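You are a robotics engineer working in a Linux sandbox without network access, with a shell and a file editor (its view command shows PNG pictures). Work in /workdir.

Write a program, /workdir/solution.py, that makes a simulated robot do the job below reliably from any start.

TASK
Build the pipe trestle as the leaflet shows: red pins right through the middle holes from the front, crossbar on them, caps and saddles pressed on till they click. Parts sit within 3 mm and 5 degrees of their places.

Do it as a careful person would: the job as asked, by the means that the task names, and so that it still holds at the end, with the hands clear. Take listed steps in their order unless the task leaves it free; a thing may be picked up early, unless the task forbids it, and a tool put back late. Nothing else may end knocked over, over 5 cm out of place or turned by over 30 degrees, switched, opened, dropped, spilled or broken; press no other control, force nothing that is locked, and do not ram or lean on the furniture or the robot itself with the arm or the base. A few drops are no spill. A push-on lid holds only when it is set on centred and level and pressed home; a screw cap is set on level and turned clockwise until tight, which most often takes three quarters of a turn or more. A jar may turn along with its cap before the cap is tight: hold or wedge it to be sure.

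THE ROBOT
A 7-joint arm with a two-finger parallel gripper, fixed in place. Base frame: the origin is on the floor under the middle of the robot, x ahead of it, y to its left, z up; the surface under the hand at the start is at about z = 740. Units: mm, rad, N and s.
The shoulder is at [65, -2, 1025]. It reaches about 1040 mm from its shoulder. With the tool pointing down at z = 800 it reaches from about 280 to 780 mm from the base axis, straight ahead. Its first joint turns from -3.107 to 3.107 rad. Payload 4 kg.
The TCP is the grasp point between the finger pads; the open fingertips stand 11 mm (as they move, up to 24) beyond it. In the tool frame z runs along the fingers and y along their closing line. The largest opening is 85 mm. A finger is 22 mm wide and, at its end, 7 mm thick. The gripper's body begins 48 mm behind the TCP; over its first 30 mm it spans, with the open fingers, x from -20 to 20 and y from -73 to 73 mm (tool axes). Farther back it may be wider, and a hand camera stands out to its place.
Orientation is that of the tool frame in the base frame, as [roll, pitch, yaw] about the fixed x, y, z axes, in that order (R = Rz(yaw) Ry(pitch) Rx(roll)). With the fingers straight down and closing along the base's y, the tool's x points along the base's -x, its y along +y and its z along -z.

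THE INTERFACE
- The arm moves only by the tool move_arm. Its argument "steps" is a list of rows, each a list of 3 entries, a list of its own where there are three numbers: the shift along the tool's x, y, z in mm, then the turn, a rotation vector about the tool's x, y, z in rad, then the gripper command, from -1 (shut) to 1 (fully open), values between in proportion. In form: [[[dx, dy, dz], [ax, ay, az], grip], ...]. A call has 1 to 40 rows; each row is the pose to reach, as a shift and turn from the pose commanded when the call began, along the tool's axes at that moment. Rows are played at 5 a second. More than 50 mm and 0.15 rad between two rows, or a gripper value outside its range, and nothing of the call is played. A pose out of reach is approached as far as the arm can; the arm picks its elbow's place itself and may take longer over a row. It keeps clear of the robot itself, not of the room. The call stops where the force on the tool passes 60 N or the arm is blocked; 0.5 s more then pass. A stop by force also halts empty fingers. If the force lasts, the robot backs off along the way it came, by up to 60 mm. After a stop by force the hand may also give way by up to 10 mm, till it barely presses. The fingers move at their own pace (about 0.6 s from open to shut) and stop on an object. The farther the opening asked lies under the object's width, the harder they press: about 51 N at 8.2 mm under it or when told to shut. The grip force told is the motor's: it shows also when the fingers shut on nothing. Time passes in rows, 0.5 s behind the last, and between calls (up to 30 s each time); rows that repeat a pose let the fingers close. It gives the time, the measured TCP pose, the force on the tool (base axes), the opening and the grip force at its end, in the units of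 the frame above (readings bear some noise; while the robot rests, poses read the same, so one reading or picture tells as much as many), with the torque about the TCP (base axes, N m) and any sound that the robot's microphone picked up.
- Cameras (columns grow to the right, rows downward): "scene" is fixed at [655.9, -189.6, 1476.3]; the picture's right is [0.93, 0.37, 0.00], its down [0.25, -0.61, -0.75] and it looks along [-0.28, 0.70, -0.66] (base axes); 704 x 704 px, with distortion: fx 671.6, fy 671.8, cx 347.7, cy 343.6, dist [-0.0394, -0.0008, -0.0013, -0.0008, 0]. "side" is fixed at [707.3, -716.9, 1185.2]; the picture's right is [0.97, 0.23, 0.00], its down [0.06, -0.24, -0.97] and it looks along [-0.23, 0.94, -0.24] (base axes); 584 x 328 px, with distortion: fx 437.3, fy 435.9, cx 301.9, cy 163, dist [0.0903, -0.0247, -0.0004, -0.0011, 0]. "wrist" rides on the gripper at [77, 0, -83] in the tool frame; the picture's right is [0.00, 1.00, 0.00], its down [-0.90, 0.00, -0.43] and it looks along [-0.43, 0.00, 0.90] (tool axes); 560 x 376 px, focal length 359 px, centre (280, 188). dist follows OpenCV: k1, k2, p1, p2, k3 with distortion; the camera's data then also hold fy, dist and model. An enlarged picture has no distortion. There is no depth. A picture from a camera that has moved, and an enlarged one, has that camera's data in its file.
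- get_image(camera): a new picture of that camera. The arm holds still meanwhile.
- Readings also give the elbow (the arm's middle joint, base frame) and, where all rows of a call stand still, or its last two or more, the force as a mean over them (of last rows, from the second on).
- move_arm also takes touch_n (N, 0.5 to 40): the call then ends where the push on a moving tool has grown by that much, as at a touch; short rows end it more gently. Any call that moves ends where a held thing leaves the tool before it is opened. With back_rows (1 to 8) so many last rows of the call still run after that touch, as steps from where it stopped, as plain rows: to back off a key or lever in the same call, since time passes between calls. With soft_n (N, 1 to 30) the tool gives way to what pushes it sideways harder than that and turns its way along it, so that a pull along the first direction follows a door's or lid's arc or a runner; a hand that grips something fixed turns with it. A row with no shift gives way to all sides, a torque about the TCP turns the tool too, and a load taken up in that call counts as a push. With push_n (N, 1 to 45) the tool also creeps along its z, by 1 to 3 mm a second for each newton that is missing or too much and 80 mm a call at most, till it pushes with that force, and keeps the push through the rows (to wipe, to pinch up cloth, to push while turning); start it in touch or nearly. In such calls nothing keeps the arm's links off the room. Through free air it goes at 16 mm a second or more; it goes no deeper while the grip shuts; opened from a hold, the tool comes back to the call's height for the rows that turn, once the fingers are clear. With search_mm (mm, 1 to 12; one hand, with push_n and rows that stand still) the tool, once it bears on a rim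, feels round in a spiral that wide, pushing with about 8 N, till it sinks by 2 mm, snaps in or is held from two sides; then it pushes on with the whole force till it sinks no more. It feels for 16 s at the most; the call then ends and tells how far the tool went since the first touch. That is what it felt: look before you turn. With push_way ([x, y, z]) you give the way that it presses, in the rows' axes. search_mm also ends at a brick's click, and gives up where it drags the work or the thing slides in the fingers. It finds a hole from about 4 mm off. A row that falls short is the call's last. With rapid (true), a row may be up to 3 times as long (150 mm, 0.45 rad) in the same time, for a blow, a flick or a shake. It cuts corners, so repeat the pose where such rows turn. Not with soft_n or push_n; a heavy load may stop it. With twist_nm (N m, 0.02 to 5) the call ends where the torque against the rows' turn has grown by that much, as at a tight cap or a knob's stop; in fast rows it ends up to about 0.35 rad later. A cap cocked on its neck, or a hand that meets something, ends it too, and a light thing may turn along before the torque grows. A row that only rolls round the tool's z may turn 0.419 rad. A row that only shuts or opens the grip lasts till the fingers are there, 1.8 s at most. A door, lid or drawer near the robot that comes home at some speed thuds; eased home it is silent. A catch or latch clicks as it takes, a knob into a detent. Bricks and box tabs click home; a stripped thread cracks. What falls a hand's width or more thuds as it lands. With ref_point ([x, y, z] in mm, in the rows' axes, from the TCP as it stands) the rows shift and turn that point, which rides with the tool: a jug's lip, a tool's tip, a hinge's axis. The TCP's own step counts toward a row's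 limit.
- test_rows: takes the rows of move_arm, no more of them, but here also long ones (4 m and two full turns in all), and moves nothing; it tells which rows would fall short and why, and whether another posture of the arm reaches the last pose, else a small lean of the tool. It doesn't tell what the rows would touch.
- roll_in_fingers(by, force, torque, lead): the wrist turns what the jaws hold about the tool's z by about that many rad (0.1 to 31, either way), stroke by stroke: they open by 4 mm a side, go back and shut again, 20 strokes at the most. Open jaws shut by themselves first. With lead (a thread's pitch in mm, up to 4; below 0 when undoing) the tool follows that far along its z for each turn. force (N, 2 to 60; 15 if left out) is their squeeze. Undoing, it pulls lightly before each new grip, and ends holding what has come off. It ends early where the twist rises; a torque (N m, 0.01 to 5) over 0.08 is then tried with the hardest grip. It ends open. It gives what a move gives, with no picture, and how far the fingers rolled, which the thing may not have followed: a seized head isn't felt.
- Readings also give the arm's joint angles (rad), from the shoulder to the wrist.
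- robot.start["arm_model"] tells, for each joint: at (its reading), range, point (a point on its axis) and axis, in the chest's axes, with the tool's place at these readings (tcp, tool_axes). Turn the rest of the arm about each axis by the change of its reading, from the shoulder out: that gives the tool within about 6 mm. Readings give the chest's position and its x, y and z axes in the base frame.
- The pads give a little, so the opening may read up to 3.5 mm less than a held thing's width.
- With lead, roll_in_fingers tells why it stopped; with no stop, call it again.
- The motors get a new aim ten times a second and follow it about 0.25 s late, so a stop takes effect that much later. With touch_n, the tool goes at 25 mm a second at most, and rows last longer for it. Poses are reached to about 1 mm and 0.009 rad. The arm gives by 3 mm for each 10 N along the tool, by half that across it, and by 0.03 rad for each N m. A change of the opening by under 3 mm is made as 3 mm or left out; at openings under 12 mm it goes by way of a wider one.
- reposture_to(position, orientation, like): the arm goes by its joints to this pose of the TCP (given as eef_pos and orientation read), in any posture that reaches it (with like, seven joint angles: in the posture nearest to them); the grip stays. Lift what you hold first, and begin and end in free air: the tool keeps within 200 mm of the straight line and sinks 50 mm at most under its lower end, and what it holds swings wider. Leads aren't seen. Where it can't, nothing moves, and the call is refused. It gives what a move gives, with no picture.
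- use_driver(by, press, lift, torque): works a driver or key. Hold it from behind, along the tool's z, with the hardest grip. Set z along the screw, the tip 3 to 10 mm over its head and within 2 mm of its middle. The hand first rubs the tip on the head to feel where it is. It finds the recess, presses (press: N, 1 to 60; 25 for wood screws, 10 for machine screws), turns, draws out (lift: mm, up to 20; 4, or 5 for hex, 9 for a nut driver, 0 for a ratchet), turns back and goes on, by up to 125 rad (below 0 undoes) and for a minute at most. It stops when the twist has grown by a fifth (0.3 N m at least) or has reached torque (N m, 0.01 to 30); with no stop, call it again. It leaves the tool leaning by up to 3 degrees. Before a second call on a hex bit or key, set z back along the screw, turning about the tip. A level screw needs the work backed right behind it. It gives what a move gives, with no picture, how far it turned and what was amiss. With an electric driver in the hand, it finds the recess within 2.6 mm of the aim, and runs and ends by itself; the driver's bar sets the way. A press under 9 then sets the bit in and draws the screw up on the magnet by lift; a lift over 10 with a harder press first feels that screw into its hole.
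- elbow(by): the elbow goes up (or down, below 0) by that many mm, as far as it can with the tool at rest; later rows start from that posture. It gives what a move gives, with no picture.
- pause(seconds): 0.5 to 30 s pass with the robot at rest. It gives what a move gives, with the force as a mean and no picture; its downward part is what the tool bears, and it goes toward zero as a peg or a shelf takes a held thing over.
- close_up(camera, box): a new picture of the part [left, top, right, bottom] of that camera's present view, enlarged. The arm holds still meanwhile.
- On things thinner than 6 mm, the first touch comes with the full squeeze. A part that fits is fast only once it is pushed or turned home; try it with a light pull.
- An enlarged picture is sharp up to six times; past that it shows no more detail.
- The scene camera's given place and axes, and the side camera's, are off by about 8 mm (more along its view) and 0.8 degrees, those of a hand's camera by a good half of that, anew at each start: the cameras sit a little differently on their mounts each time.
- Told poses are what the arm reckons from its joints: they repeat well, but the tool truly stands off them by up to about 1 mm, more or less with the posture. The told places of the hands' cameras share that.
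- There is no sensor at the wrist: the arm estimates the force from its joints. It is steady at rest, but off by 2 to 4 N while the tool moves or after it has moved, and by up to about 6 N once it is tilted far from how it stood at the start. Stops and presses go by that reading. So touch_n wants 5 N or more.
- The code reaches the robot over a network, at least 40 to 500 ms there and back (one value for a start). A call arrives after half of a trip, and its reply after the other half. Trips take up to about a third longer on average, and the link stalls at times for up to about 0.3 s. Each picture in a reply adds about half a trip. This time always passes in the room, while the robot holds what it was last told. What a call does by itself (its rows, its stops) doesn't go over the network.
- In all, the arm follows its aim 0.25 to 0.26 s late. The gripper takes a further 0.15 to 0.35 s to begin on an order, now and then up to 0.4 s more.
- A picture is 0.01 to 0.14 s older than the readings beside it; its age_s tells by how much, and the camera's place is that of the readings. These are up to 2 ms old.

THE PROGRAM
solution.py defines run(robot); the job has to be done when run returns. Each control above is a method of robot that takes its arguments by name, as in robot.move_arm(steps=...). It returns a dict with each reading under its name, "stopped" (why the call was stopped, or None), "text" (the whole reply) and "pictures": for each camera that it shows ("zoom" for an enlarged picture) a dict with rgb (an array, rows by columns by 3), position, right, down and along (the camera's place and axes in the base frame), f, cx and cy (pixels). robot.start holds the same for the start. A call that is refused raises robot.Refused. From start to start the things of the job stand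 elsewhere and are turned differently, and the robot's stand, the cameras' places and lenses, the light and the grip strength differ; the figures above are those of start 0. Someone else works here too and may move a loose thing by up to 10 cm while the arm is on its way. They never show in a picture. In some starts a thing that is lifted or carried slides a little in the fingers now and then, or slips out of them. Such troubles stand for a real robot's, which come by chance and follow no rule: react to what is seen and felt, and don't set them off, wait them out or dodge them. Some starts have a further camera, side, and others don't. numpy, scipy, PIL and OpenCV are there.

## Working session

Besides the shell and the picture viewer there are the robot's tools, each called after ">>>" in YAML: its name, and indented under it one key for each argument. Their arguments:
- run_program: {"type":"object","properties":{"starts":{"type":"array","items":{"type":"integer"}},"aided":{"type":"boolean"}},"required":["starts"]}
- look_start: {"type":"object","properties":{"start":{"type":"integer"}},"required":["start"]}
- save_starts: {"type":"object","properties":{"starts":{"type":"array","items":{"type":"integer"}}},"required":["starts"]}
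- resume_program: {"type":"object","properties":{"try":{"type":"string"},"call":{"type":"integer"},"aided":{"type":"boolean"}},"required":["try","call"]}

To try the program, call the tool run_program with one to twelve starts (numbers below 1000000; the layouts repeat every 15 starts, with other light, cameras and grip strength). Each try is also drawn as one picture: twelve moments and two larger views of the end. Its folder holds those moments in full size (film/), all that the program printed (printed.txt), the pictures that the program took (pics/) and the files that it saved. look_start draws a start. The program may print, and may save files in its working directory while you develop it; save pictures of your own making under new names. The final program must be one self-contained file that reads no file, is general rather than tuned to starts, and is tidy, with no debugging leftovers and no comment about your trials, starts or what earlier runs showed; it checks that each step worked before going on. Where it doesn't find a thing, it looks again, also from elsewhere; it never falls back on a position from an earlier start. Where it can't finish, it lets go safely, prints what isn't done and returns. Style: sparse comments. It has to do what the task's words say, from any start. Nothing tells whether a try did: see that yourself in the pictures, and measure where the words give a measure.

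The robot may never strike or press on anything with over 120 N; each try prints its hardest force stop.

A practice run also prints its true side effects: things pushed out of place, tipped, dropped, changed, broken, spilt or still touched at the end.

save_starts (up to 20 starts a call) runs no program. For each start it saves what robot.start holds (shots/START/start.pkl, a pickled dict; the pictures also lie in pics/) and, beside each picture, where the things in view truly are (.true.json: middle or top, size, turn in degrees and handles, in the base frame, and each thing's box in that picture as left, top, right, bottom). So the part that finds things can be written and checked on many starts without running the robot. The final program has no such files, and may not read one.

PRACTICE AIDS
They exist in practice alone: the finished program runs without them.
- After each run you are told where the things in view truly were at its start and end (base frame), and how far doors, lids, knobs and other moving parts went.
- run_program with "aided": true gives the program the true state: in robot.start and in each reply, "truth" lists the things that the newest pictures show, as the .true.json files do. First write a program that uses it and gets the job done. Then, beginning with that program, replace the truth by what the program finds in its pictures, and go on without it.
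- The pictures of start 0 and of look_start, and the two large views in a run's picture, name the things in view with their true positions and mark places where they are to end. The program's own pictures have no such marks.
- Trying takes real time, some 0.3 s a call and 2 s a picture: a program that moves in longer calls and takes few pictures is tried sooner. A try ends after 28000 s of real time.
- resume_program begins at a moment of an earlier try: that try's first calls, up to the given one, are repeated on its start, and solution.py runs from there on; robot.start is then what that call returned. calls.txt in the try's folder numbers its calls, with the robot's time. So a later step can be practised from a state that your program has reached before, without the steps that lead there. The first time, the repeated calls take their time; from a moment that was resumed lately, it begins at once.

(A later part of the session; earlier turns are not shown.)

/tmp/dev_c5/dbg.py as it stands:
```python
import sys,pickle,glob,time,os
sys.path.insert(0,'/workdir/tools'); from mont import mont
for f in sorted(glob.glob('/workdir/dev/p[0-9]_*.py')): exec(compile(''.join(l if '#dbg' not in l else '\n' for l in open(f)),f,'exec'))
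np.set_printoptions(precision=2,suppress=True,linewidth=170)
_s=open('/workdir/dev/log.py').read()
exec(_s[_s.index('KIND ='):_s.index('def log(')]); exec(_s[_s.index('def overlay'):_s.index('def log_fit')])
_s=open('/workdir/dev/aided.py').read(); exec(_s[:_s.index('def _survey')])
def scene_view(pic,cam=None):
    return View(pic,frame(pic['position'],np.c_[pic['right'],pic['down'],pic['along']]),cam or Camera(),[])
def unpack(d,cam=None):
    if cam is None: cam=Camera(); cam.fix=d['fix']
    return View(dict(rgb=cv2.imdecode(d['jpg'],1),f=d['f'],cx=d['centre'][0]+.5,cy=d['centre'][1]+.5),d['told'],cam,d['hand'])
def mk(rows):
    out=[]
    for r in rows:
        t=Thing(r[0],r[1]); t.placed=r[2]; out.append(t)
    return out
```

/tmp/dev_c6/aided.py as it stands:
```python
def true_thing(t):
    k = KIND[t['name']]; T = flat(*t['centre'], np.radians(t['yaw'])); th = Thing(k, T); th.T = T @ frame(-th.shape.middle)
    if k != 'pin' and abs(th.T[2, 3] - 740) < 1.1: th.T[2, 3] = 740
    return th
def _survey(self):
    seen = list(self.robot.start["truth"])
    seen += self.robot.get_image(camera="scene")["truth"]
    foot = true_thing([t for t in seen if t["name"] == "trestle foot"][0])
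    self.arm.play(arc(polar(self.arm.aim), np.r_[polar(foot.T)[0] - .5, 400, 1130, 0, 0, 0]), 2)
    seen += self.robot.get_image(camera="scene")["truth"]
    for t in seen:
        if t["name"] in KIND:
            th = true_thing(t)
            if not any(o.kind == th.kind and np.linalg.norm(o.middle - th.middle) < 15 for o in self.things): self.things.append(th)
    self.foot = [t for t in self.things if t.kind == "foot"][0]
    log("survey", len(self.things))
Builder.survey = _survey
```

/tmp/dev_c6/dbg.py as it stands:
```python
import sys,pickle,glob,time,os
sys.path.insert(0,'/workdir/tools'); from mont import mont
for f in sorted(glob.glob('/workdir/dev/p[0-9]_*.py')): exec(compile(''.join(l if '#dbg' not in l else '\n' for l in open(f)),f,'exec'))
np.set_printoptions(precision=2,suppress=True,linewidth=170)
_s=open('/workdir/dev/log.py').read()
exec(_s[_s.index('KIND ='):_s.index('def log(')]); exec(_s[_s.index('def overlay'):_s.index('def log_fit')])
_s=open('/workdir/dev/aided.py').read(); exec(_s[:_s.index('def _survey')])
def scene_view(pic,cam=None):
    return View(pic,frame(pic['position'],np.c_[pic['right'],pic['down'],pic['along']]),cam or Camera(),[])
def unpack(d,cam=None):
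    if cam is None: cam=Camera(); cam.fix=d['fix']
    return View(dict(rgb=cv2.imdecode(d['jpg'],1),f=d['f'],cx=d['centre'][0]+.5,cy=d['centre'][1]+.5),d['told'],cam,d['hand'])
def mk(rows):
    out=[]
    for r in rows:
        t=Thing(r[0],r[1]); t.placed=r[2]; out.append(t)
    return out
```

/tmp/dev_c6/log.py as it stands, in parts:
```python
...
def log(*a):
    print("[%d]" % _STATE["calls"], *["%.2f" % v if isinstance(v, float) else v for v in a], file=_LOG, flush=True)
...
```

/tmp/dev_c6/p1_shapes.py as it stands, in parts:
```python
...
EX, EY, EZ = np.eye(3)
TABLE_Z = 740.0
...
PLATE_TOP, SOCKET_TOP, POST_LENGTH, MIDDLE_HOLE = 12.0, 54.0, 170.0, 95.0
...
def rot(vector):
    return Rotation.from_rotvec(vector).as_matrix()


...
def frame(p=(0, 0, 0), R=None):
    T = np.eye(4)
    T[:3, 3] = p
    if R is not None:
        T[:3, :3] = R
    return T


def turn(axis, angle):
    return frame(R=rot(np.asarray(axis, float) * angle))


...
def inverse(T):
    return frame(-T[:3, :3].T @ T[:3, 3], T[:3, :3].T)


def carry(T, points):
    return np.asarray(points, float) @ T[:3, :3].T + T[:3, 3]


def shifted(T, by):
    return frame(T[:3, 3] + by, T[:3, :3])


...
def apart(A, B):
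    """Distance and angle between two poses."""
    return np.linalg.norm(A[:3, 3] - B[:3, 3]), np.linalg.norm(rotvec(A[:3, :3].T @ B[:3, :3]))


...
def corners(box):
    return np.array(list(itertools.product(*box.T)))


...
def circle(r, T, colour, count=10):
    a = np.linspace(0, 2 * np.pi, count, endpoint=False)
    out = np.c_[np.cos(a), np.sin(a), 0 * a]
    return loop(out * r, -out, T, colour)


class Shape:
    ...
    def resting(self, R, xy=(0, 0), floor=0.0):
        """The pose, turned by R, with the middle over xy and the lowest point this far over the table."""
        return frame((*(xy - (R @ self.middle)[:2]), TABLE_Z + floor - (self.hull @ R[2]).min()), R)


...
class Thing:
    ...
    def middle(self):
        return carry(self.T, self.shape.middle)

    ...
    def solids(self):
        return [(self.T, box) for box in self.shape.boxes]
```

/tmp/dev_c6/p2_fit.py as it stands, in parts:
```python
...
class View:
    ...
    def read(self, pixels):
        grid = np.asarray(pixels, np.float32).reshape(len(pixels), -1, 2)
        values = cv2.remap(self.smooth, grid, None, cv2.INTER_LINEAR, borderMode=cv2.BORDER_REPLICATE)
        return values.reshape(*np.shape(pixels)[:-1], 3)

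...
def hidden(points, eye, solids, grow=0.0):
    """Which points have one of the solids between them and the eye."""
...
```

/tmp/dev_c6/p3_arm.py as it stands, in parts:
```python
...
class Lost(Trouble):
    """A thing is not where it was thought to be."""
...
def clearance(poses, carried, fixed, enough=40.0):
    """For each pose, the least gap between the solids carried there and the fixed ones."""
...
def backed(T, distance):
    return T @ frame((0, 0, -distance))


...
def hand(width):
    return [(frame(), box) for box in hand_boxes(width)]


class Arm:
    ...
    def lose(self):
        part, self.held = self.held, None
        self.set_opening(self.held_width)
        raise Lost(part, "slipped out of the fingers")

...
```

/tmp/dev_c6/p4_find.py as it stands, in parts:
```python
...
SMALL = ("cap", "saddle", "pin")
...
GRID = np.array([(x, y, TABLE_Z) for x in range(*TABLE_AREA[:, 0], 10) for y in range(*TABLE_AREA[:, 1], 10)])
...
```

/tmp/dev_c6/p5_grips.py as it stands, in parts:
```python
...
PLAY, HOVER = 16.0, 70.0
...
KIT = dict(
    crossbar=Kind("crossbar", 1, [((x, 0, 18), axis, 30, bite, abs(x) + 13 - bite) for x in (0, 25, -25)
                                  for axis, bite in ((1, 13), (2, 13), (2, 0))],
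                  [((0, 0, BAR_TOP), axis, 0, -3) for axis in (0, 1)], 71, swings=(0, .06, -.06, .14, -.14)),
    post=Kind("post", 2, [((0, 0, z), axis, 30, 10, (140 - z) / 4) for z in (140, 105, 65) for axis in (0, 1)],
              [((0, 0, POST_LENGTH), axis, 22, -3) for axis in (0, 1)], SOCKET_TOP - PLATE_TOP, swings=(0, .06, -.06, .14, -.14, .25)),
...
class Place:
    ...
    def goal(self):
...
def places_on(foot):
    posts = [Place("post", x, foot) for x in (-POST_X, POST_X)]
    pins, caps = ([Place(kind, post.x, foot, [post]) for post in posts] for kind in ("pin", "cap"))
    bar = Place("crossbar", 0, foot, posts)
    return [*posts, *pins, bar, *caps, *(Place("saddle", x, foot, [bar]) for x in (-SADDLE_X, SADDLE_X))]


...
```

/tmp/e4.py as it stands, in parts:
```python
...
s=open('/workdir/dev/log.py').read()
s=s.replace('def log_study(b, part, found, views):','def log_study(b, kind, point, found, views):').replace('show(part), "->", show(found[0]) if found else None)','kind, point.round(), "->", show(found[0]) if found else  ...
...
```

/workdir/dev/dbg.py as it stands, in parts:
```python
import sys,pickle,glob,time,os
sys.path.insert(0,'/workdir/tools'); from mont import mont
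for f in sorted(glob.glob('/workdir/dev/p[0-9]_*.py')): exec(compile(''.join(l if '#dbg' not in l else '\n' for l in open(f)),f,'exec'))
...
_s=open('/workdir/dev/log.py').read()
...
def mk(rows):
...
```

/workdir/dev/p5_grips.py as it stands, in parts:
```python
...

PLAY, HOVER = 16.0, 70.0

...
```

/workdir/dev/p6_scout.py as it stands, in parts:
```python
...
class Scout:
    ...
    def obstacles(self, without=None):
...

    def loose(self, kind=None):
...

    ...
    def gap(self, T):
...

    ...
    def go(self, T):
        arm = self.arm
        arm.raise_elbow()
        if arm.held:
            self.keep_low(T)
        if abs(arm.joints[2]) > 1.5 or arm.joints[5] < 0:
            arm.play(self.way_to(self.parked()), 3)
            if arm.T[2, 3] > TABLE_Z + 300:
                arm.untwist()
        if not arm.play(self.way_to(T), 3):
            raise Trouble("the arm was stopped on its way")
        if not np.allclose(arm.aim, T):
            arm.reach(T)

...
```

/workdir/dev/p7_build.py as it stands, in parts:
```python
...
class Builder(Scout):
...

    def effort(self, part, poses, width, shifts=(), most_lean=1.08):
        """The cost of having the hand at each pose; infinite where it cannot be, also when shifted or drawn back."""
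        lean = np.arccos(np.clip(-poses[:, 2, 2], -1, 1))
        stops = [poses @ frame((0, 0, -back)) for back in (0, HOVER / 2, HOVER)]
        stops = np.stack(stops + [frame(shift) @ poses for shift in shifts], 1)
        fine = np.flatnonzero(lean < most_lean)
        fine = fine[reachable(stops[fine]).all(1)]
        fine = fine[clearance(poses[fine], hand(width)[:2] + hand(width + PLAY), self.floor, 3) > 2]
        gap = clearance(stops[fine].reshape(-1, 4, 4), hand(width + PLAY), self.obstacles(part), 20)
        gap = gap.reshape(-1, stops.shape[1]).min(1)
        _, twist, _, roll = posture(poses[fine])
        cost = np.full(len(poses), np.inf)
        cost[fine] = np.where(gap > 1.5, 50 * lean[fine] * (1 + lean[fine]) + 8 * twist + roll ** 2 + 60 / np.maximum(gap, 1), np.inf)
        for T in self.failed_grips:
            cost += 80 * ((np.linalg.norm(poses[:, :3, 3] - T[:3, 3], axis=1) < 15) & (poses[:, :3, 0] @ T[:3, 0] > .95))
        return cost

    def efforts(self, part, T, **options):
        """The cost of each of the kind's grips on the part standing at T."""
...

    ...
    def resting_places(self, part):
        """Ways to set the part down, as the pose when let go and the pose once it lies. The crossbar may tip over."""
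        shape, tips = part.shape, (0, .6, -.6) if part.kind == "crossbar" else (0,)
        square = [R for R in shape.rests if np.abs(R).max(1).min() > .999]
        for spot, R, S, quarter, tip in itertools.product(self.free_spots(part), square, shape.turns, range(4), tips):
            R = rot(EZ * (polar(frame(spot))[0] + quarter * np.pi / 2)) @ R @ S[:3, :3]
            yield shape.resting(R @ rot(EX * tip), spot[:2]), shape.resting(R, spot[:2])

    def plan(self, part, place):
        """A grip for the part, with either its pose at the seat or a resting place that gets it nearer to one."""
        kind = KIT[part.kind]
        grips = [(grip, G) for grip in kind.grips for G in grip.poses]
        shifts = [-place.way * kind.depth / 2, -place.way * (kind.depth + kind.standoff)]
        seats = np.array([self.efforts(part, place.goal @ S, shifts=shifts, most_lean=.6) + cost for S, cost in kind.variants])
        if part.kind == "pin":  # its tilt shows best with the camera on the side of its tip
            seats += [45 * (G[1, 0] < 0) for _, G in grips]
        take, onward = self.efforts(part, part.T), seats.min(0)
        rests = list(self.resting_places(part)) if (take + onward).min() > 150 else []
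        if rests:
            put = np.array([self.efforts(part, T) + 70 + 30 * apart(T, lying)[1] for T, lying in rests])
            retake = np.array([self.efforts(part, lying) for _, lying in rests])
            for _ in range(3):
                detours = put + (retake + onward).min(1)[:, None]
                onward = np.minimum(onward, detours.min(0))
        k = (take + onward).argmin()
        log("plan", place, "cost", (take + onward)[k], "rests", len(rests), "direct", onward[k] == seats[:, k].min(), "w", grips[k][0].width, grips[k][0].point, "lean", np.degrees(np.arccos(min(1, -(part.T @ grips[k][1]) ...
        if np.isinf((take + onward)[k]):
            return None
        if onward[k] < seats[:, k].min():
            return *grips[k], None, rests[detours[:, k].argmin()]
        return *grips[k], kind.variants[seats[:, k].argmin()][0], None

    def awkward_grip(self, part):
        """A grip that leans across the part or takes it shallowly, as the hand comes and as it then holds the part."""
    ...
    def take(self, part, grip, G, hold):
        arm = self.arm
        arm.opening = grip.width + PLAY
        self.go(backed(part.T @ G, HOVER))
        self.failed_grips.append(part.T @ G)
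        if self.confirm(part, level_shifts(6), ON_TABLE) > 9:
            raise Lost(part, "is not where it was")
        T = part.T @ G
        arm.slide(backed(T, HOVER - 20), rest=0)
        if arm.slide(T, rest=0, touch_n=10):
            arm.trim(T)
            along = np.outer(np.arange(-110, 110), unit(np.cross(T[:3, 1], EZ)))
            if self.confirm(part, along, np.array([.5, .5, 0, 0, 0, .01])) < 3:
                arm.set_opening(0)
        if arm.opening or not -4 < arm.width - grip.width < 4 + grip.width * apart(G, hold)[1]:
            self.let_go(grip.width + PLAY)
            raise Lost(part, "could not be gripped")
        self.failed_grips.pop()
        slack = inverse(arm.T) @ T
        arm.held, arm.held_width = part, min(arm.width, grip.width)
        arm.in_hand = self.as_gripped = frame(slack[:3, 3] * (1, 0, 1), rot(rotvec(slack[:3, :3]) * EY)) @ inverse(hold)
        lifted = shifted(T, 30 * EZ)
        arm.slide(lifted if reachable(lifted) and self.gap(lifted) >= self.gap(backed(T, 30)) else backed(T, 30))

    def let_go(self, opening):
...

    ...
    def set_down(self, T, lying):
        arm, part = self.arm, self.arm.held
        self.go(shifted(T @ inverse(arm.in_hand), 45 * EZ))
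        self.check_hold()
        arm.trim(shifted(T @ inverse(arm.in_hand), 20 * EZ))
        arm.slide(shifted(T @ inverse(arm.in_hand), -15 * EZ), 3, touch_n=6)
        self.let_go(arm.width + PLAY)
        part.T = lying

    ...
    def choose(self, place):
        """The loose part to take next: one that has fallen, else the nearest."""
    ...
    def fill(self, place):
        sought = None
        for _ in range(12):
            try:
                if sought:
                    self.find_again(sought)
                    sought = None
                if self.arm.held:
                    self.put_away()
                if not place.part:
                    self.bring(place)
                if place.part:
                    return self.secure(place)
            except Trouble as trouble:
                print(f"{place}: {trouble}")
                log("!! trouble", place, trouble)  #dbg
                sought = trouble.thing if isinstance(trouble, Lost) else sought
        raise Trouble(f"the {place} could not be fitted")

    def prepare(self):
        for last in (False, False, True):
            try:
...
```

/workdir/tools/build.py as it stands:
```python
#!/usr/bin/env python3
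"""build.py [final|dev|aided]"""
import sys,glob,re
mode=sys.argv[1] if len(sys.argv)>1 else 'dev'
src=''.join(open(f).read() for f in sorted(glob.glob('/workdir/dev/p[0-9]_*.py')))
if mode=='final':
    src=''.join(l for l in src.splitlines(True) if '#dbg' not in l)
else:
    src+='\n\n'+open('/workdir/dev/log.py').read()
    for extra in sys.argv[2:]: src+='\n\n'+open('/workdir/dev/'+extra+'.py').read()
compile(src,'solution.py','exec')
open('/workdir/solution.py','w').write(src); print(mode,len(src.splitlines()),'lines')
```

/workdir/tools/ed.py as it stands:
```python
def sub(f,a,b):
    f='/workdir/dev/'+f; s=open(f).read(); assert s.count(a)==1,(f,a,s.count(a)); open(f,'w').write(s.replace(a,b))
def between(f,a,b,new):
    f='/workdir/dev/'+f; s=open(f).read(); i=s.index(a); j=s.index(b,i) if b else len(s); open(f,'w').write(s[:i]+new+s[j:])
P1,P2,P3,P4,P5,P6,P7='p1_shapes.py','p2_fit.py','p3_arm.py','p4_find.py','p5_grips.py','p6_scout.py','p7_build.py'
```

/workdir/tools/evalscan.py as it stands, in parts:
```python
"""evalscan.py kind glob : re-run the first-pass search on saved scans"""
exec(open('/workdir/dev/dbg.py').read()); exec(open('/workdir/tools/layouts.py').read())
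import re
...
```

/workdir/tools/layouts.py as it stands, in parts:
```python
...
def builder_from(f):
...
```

```bash
cd /workdir && cat > /tmp/e2.py <<'E'
exec(open('/workdir/tools/ed.py').read())
between(P7,'    def awkward_grip','    # Handling','''    def awkward_grip(self, part):
        """A grip that leans across the part or takes it shallowly, with the pose in which it then holds the part."""
        options, own, pivot = [], Thing(part.kind, frame()).solids(), frame((0, 0, 14))
        for grip, lean, back in itertools.product(KIT[part.kind].grips, np.linspace(-.48, .48, 9), (0, 3, 6, 10)):
            poses = grip.poses @ backed(pivot @ turn(EX, lean) @ inverse(pivot), back)
            costs = self.effort(part, part.T @ poses, grip.width) + grip.cost + 200 * abs(lean) + 8 * back
            options += [(costs[k], grip, poses[k], backed(grip.poses[k], back)) for k in np.flatnonzero(np.isfinite(costs))]
        for _, grip, G, hold in sorted(options, key=lambda option: option[0]):
            if (clearance([G], hand(grip.width + PLAY), own)[0] > 2
                    and all(clearance([G], [pad], own)[0] < -4 for pad in hand(grip.width / 3)[:2])):
                log("awkward", part.kind, grip.point, "cost", _, "lean", apart(G, hold)[1])  #dbg
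                return grip, G, hold
        raise Lost(part, "lies where no grip suits it")

''')
E
python3 /tmp/e2.py; cat > /tmp/t8.py <<'E'
exec(open('/workdir/dev/dbg.py').read()); exec(open('/workdir/tools/layouts.py').read())
import collections
rng=np.random.default_rng(int(sys.argv[1])); N=int(sys.argv[2])
res=collections.defaultdict(collections.Counter); ims=[]
for d in open('/tmp/scans.txt').read().split()[int(sys.argv[1])::2]:
    b,P,views=builder_from('/workdir/'+d+'/scan1.pkl')
    im=np.zeros((110*4,165*4,3),np.uint8)
    px=lambda p:(int((1000-p[1])*.4),int((1050-p[0])*.4))
    for p in GRID[b.bare]: cv2.circle(im,px(p),3,(0,60,0),-1)
    for t in b.things:
        for T,box in t.solids(): cv2.fillConvexPoly(im,cv2.convexHull(np.array([px(p) for p in carry(T,corners(box))])),(120,120,120))
    for place in P:
        part=b.choose(place); home=part.T
        for trial in range(N):
            while True:
                p=part.middle[:2]*0+ (lambda s:carry(home,part.shape.middle)[:2]*s+place.goal[:2,3]*(1-s))(rng.random())+rng.normal(size=2)*90
                R=rot(EZ*rng.uniform(0,6.3))@part.shape.rests[rng.integers(len(part.shape.rests)) if part.kind not in('post','pin') else 1]
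                ok=False
                for fl in (0,PLATE_TOP):
                    part.T=part.shape.resting(R,p,fl+.01)
                    g=clearance([frame()],part.solids(),b.obstacles(part))[0]
                    on=hidden(np.array([[*p,TABLE_Z]]),np.r_[p,3000],b.foot.solids())[0]
                    if g>-.5 and (on if fl else b.bare[np.linalg.norm(GRID[:,:2]-p,axis=1).argmin()]): ok=True;break
                if ok: break
            try:
                r='plan' if b.plan(part,place) else None
                if not r:
                    grip,G,hold=b.awkward_grip(part)
                    rests=[rest for rest in b.resting_places(part) if np.allclose(*rest)]
                    costs=b.effort(part,np.array([shifted(T@hold,3*EZ) for T,_ in rests]).reshape(-1,4,4),grip.width)
                    r='awk' if np.isfinite(costs).any() else 'noroom'
            except Trouble: r='none'
            res[part.kind][r]+=1
            col=dict(plan=(0,200,0),awk=(0,220,255),noroom=(255,0,255),none=(0,0,255))[r]
            if r=='plan': cv2.circle(im,px(p),2,col,-1)
            else:
                for T,box in part.solids(): cv2.polylines(im,[cv2.convexHull(np.array([px(q) for q in carry(T,corners(box))]))],True,col)
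                cv2.putText(im,part.kind[:3]+'%.0f'%np.degrees(np.arccos(R[2,2])),px(p+15),0,.35,col)
        part.T=place.goal; part.placed=True; place.part=part
    ims.append(im)
ims+=[ims[0]*0]*(-len(ims)%3)
cv2.imwrite('/tmp/mc%s.png'%sys.argv[1],np.vstack([np.hstack(ims[k:k+3]) for k in range(0,len(ims),3)]))
for k,v in res.items(): print(k,dict(v))
E
export OMP_NUM_THREADS=1; time (python3 /tmp/t8.py 0 5 & python3 /tmp/t8.py 1 5; wait)
```

```text
post {'plan': 47, 'awk': 3}
pin {'plan': 43, 'awk': 6, 'none': 1}
crossbar {'awk': 20, 'plan': 5}
cap {'plan': 45, 'none': 2, 'awk': 3}
saddle {'plan': 39, 'none': 5, 'awk': 6}
post {'plan': 56, 'awk': 4}
pin {'plan': 50, 'none': 2, 'awk': 8}
crossbar {'awk': 21, 'plan': 9}
cap {'plan': 47, 'awk': 10, 'none': 3}
saddle {'none': 6, 'plan': 47, 'awk': 7}/tmp/t8.py:38: RuntimeWarning: invalid value encountered in arccos
  cv2.putText(im,part.kind[:3]+'%.0f'%np.degrees(np.arccos(R[2,2])),px(p+15),0,.35,col)
/tmp/t8.py:38: RuntimeWarning: invalid value encountered in arccos
  cv2.putText(im,part.kind[:3]+'%.0f'%np.degrees(np.arccos(R[2,2])),px(p+15),0,.35,col)

real	7m45.842s
user	13m59.601s
sys	0m0.499s
```

View /tmp/mc1.png

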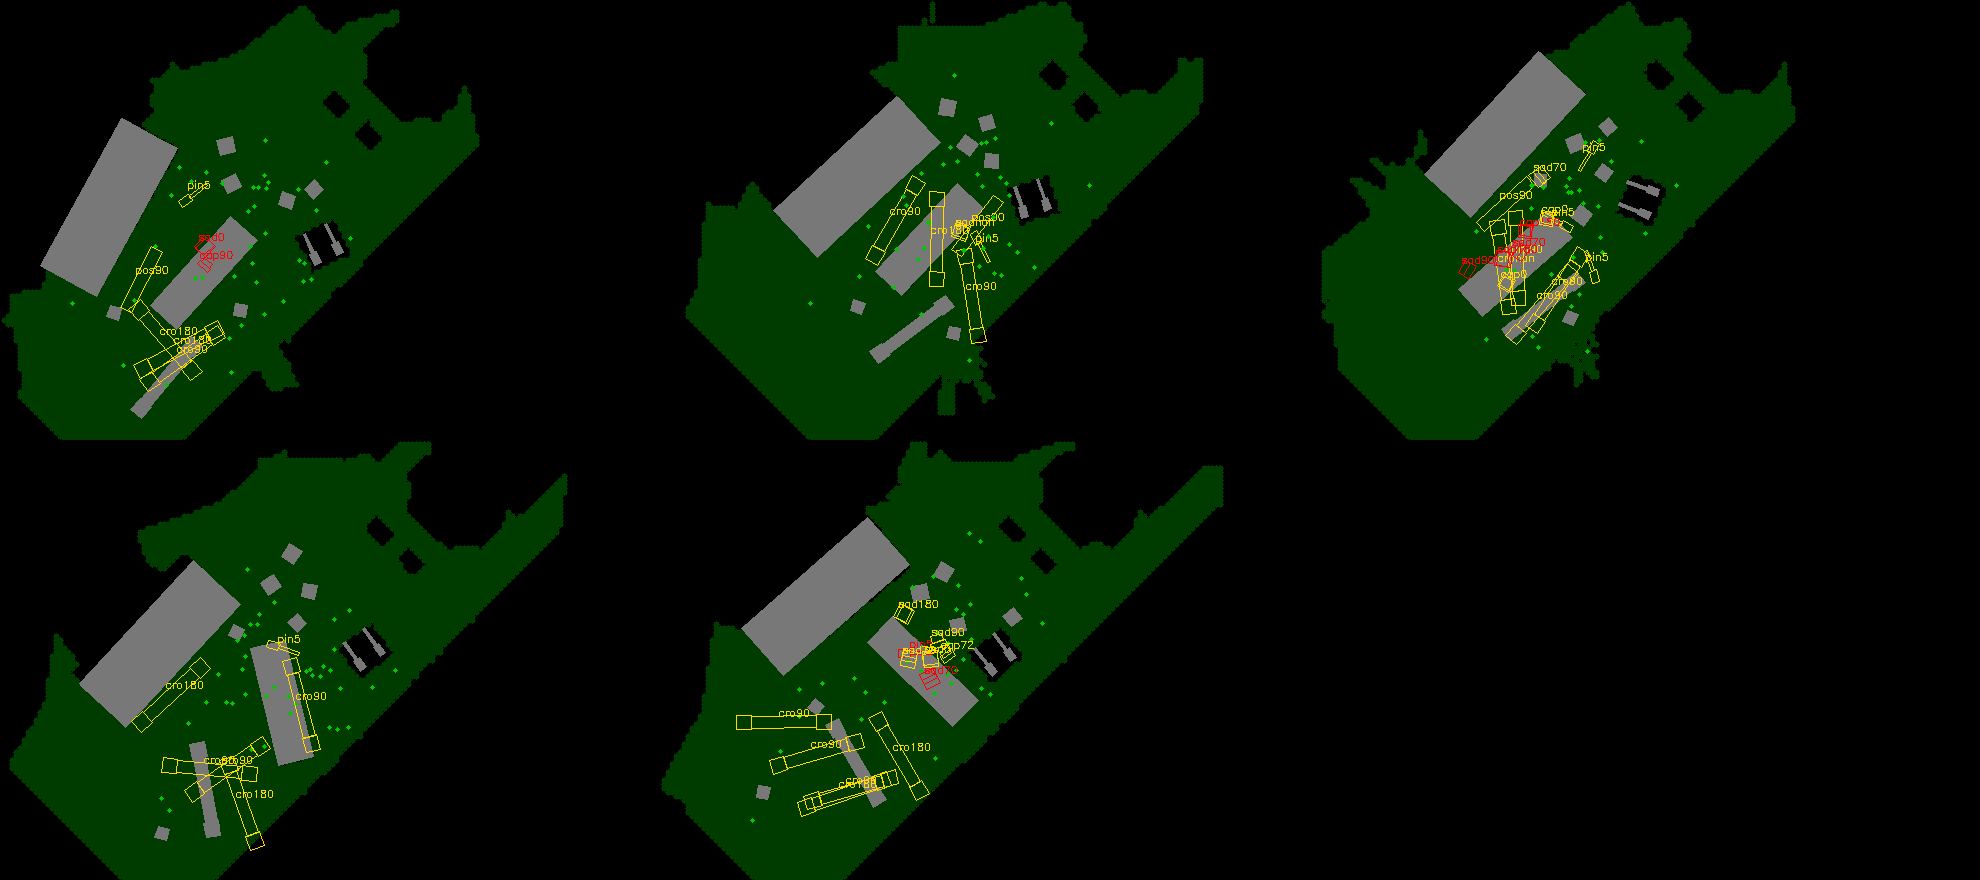

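```bash
cd /workdir && cat > /tmp/e3.py <<'E'
exec(open('/workdir/tools/ed.py').read())
between(P7,'    def awkward_grip','    # Handling','''    def awkward_grip(self, part):
        """A grip that comes askew or takes the part shallowly, with the pose in which it then holds the part."""
        options, own, pivot = [], Thing(part.kind, frame()).solids(), frame((0, 0, 14))
        twists = (0, .3, -.3, .6, -.6) if part.kind in SMALL else (0,)
        for grip, lean, twist, back in itertools.product(KIT[part.kind].grips, np.linspace(-.48, .48, 9), twists, (0, 3, 6, 10)):
            askew = np.hypot(lean, twist)
            width = grip.width * (1 + askew / 2)
            poses = grip.poses @ backed(pivot @ turn((lean, 0, twist), 1) @ inverse(pivot), back)
            costs = self.effort(part, part.T @ poses, width) + grip.cost + 200 * askew + 8 * back
            options += [(costs[k], grip, width, poses[k], backed(grip.poses[k], back)) for k in np.flatnonzero(costs < np.inf)]
        for _, grip, width, G, hold in sorted(options, key=lambda option: option[0]):
            if (clearance([G], hand(width + PLAY), own)[0] > 2
                    and all(clearance([G], [pad], own)[0] < -4 for pad in hand(grip.width / 3)[:2])):
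                log("awkward", part.kind, grip.point, "cost", _, "askew", apart(G, hold)[1])  #dbg
                return grip, G, hold
        raise Lost(part, "lies where no grip suits it")

''')
sub(P7,'''        arm = self.arm
        arm.opening = grip.width + PLAY
''','''        arm, spare = self.arm, grip.width * apart(G, hold)[1] / 2
        arm.opening = grip.width + spare + PLAY
''')
sub(P7,'''< 4 + grip.width * apart(G, hold)[1]:
            self.let_go(grip.width + PLAY)''','''< 4 + 2 * spare:
            self.let_go(grip.width + spare + PLAY)''')
sub(P7,'''    def effort(self, part, poses, width, shifts=(), most_lean=1.08):''','''    def effort(self, part, poses, width, shifts=(), most_lean=1.08, play=PLAY):''')
sub(P7,'hand(width)[:2] + hand(width + PLAY), self.floor','hand(width)[:2] + hand(width + play), self.floor')
sub(P7,'reshape(-1, 4, 4), hand(width + PLAY), self.obstacles(part), 20)','reshape(-1, 4, 4), hand(width + play), self.obstacles(part), 20)')
sub(P7,'self.efforts(part, T) + 70','self.efforts(part, T, play=SLIGHT) + 70')
sub(P7,'''        self.let_go(arm.width + PLAY)
        part.T = lying''','''        self.let_go(arm.width + (PLAY if self.gap(arm.T) > 6 else SLIGHT))
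        part.T = lying''')
sub(P7,'(0, .6, -.6) if part.kind == "crossbar"','(0, .65, -.65) if part.kind == "crossbar"')
sub(P5,'PLAY, HOVER = 16.0, 70.0','PLAY, SLIGHT, HOVER = 16.0, 7.0, 70.0')
E
python3 /tmp/e3.py; cat > /tmp/t9.py <<'E'
exec(open('/workdir/dev/dbg.py').read()); exec(open('/workdir/tools/layouts.py').read())
for d in open('/tmp/scans.txt').read().split()[:11]:
    b,P,views=builder_from('/workdir/'+d+'/scan1.pkl')
    for place in P[:4]:
        part=b.choose(place); part.T=place.goal; part.placed=True; place.part=part
    part=b.loose('crossbar')[0]; home=part.T; out=[]
    for a in (90,180,270):
        part.T=part.shape.resting(home[:3,:3]@rot(EX*np.radians(a)),part.middle[:2])
        steps=[]; t0=time.time()
        for _ in range(5):
            r=b.plan(part,P[4])
            if not r: steps.append('X'); break
            if r[3] is None: steps.append('seat'); break
            H=r[3][0]@r[1]; steps.append('%.0f/%.0f'%(np.degrees(np.arccos(-H[2,2])),clearance([H],hand(37),b.floor)[0])); part.T=r[3][1]
        out.append(' '.join(steps)+' (%.0fs)'%(time.time()-t0))
    print(d,out)
E
python3 /tmp/t9.py
```

```text
runs/014_start15 ['53/4 seat (4s)', 'X (4s)', '53/4 seat (4s)']
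runs/014_start16 ['53/4 seat (1s)', 'X (1s)', '53/4 seat (1s)']
runs/015_start32 ['53/4 seat (2s)', 'X (2s)', '53/4 seat (2s)']
runs/014_start19 ['53/4 seat (3s)', 'X (5s)', '53/4 seat (4s)']
runs/017_start35 ['53/4 seat (4s)', 'X (4s)', '53/4 seat (4s)']
runs/017_start36 ['53/4 seat (1s)', 'X (1s)', '53/4 seat (1s)']
runs/017_start38 ['53/4 seat (4s)', 'X (4s)', '53/4 seat (4s)']
runs/015_start39 ['53/4 seat (4s)', 'X (4s)', '53/4 seat (4s)']
runs/017_start41 ['53/4 seat (4s)', 'X (4s)', '53/4 seat (4s)']
runs/015_start42 ['53/4 seat (4s)', 'X (4s)', '53/4 seat (4s)']
runs/017_start14 ['53/4 seat (3s)', 'X (3s)', '53/4 seat (3s)']
```

```bash
cd /workdir && python3 - <<'E'
exec(open('/workdir/tools/ed.py').read())
sub(P5,'''for x in (0, 25, -25)
                                  for axis, bite in ((1, 13), (2, 13), (2, 0))],''','''for x in (0, 25, -25)
                                  for axis in (1, 2) for bite in (13, 0)],''')
E
sed -i 's/\[:11\]/[:4]/' /tmp/t9.py; python3 /tmp/t9.py; sed -i 's/    for place in P:/    for place in P:\n      if 1:/' /tmp/t8.py; python3 - <<'E'
s=open('/tmp/t8.py').read().replace("    for place in P:\n      if 1:","    for place in P:").replace("for trial in range(N):","for trial in range(N if part.kind in sys.argv[3] else 0):").replace("np.arccos(R[2,2])","np.arccos(np.clip(R[2,2],-1,1))")
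open('/tmp/t8.py','w').write(s)
E
export OMP_NUM_THREADS=1; time (python3 /tmp/t8.py 0 4 pin,cap,saddle & python3 /tmp/t8.py 1 4 pin,cap,saddle; wait)
```

```text
runs/014_start15 ['53/4 seat (6s)', '53/4 53/4 seat (11s)', '53/4 seat (5s)']
runs/014_start16 ['53/4 seat (2s)', '53/4 53/4 seat (4s)', '53/4 seat (2s)']
runs/015_start32 ['53/4 seat (2s)', '53/4 54/4 seat (5s)', '53/4 seat (2s)']
runs/014_start19 ['53/4 seat (4s)', '53/4 53/4 seat (12s)', '53/4 seat (6s)']
pin {'plan': 37, 'awk': 3}
cap {'plan': 34, 'none': 4, 'awk': 2}
saddle {'plan': 32, 'none': 3, 'awk': 5}
pin {'plan': 40, 'awk': 8}
cap {'plan': 38, 'awk': 9, 'none': 1}
saddle {'awk': 4, 'plan': 44}
real	3m25.337s
user	6m27.987s
sys	0m0.355s
```

View /tmp/mc0.png

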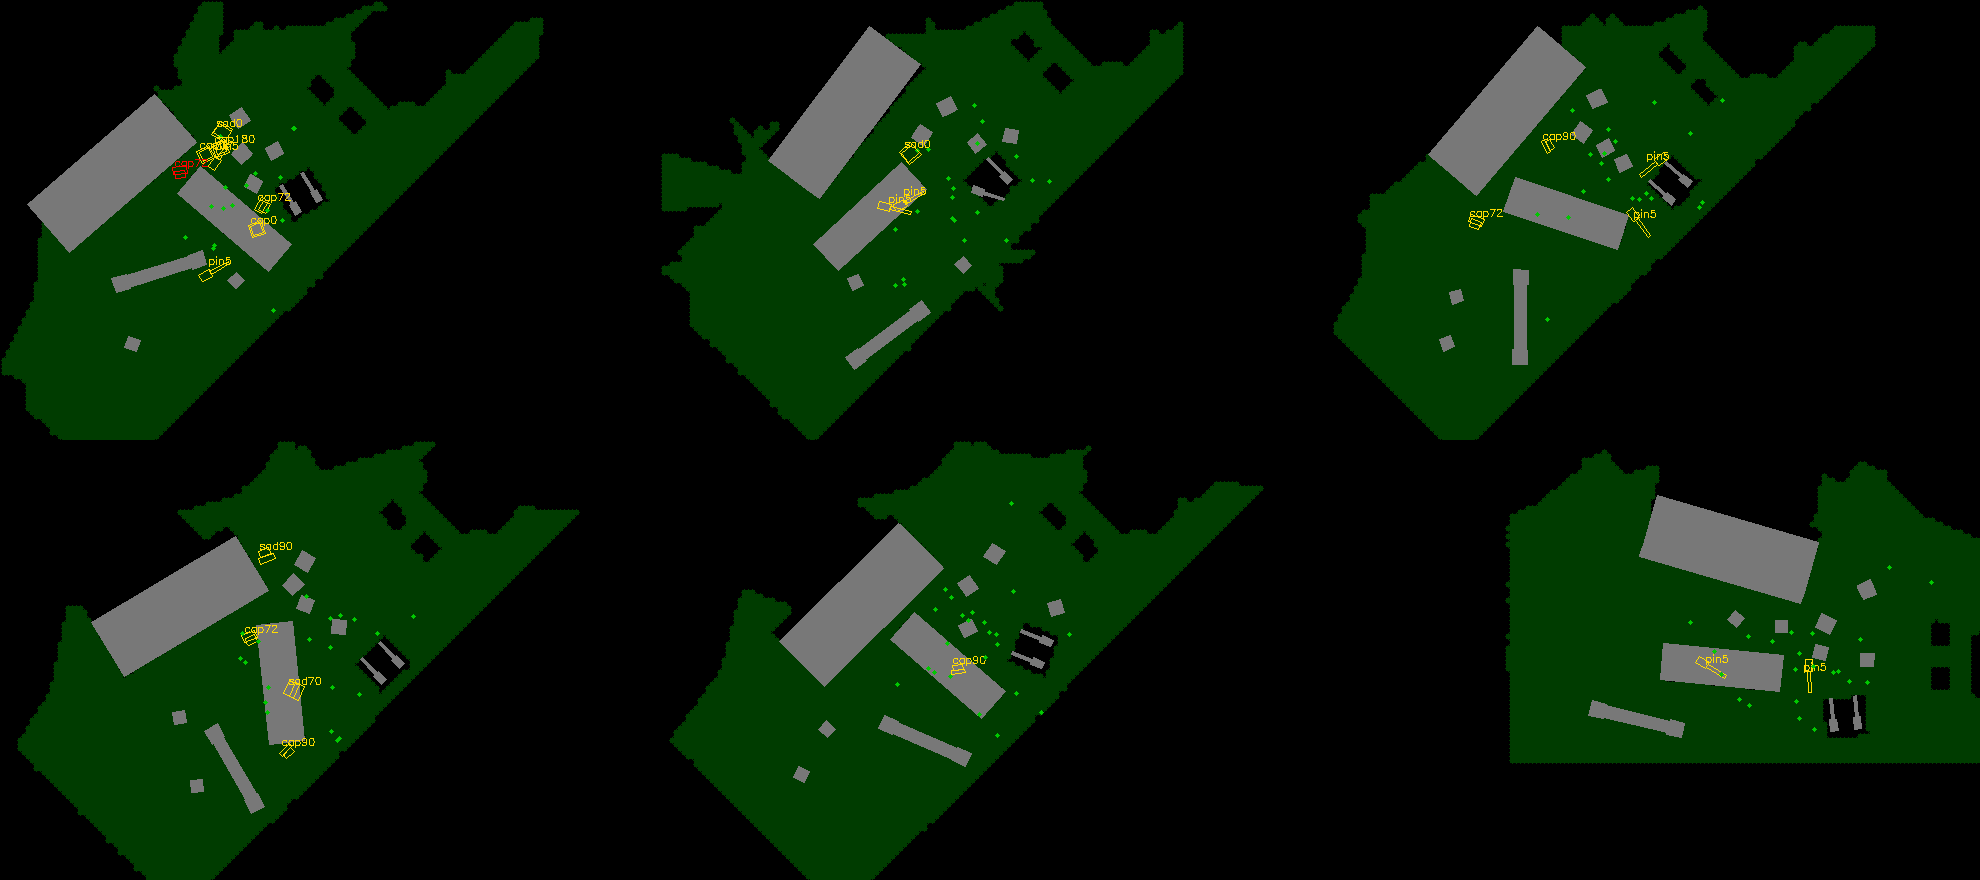

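```bash
cd /workdir && python3 - <<'E'
exec(open('/workdir/tools/ed.py').read())
sub(P7,'''        sought = None
        for _ in range(12):
            try:''','''        sought, troubles = None, []
        for _ in range(16):
            try:''')
sub(P7,'''                sought = trouble.thing if isinstance(trouble, Lost) else sought
''','''                sought = trouble.thing if isinstance(trouble, Lost) else sought
                troubles.append(str(trouble))
                if troubles.count(str(trouble)) > 4:
                    break
''')
E
cat > dev/drops.py <<'E'

import random
_play = Arm.play
def _dropping(self, poses, rest=0, **options):
    poses = list(poses)
    if not self.held or options:
        self.fuse = None if not self.held else 1e9
    elif getattr(self, "fuse", None) is None:
        done = getattr(self, "dropped", set())
        self.fuse = _RNG.uniform(4, 50) if self.held.kind not in done and _RNG.random() < DROP_P else 1e9
    if self.held and not options:
        if self.fuse < len(poses) and self.held.middle[2] > 775:
            self.dropped = getattr(self, "dropped", set()) | {self.held.kind}
            k, self.fuse = max(int(self.fuse), 0), None
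            _play(self, poses[:k], 0)
            log("!! DROP", self.held.kind, self.held.middle.round())
            self.opening = self.held_width + 7
            _play(self, poses[k:k + 1] * 2 + poses[k + 1:k + 3], 0)
            self.lose()
        self.fuse -= len(poses)
    return _play(self, poses, rest, **options)
Arm.play = _dropping
DROP_P = .6
_run2 = _run
def _run(robot):
    global _RNG
    _RNG = random.Random(int(sum(robot.start["eef_pos"]) * 10 + robot.start["pictures"]["wrist"]["rgb"].sum() % 1000))
    _run2(robot)
E
cat > dev/rolltest.py <<'E'

def _roll(self, times):
    part = self.loose("crossbar")[0]
    place = places_on(self.foot)[0]
    for _ in range(times):
        grips = [(grip, G) for grip in KIT["crossbar"].grips for G in grip.poses]
        take = self.efforts(part, part.T)
        want = 0 if abs(part.T[2, 2]) > .9 else -1
        rests = [r for r in self.resting_places(part) if abs(r[1][2, 2] - want) < .1]
        put = np.array([self.efforts(part, T, play=SLIGHT) for T, _ in rests]) + take
        i, k = np.unravel_index(put.argmin(), put.shape)
        log("ROLL", put.min())
        self.take(part, *grips[k], grips[k][1])
        self.set_down(*rests[i])
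_fill = Builder.fill
def _filling(self, place):
    if place.kind == "crossbar":
        try: _roll(self, 1 + int(self.foot.middle[0]) % 2)
        except Trouble as t: log("!! trouble", t)
    _fill(self, place)
Builder.fill = _filling
E
python3 tools/build.py dev drops rolltest
```

```text
dev 1869 lines
```

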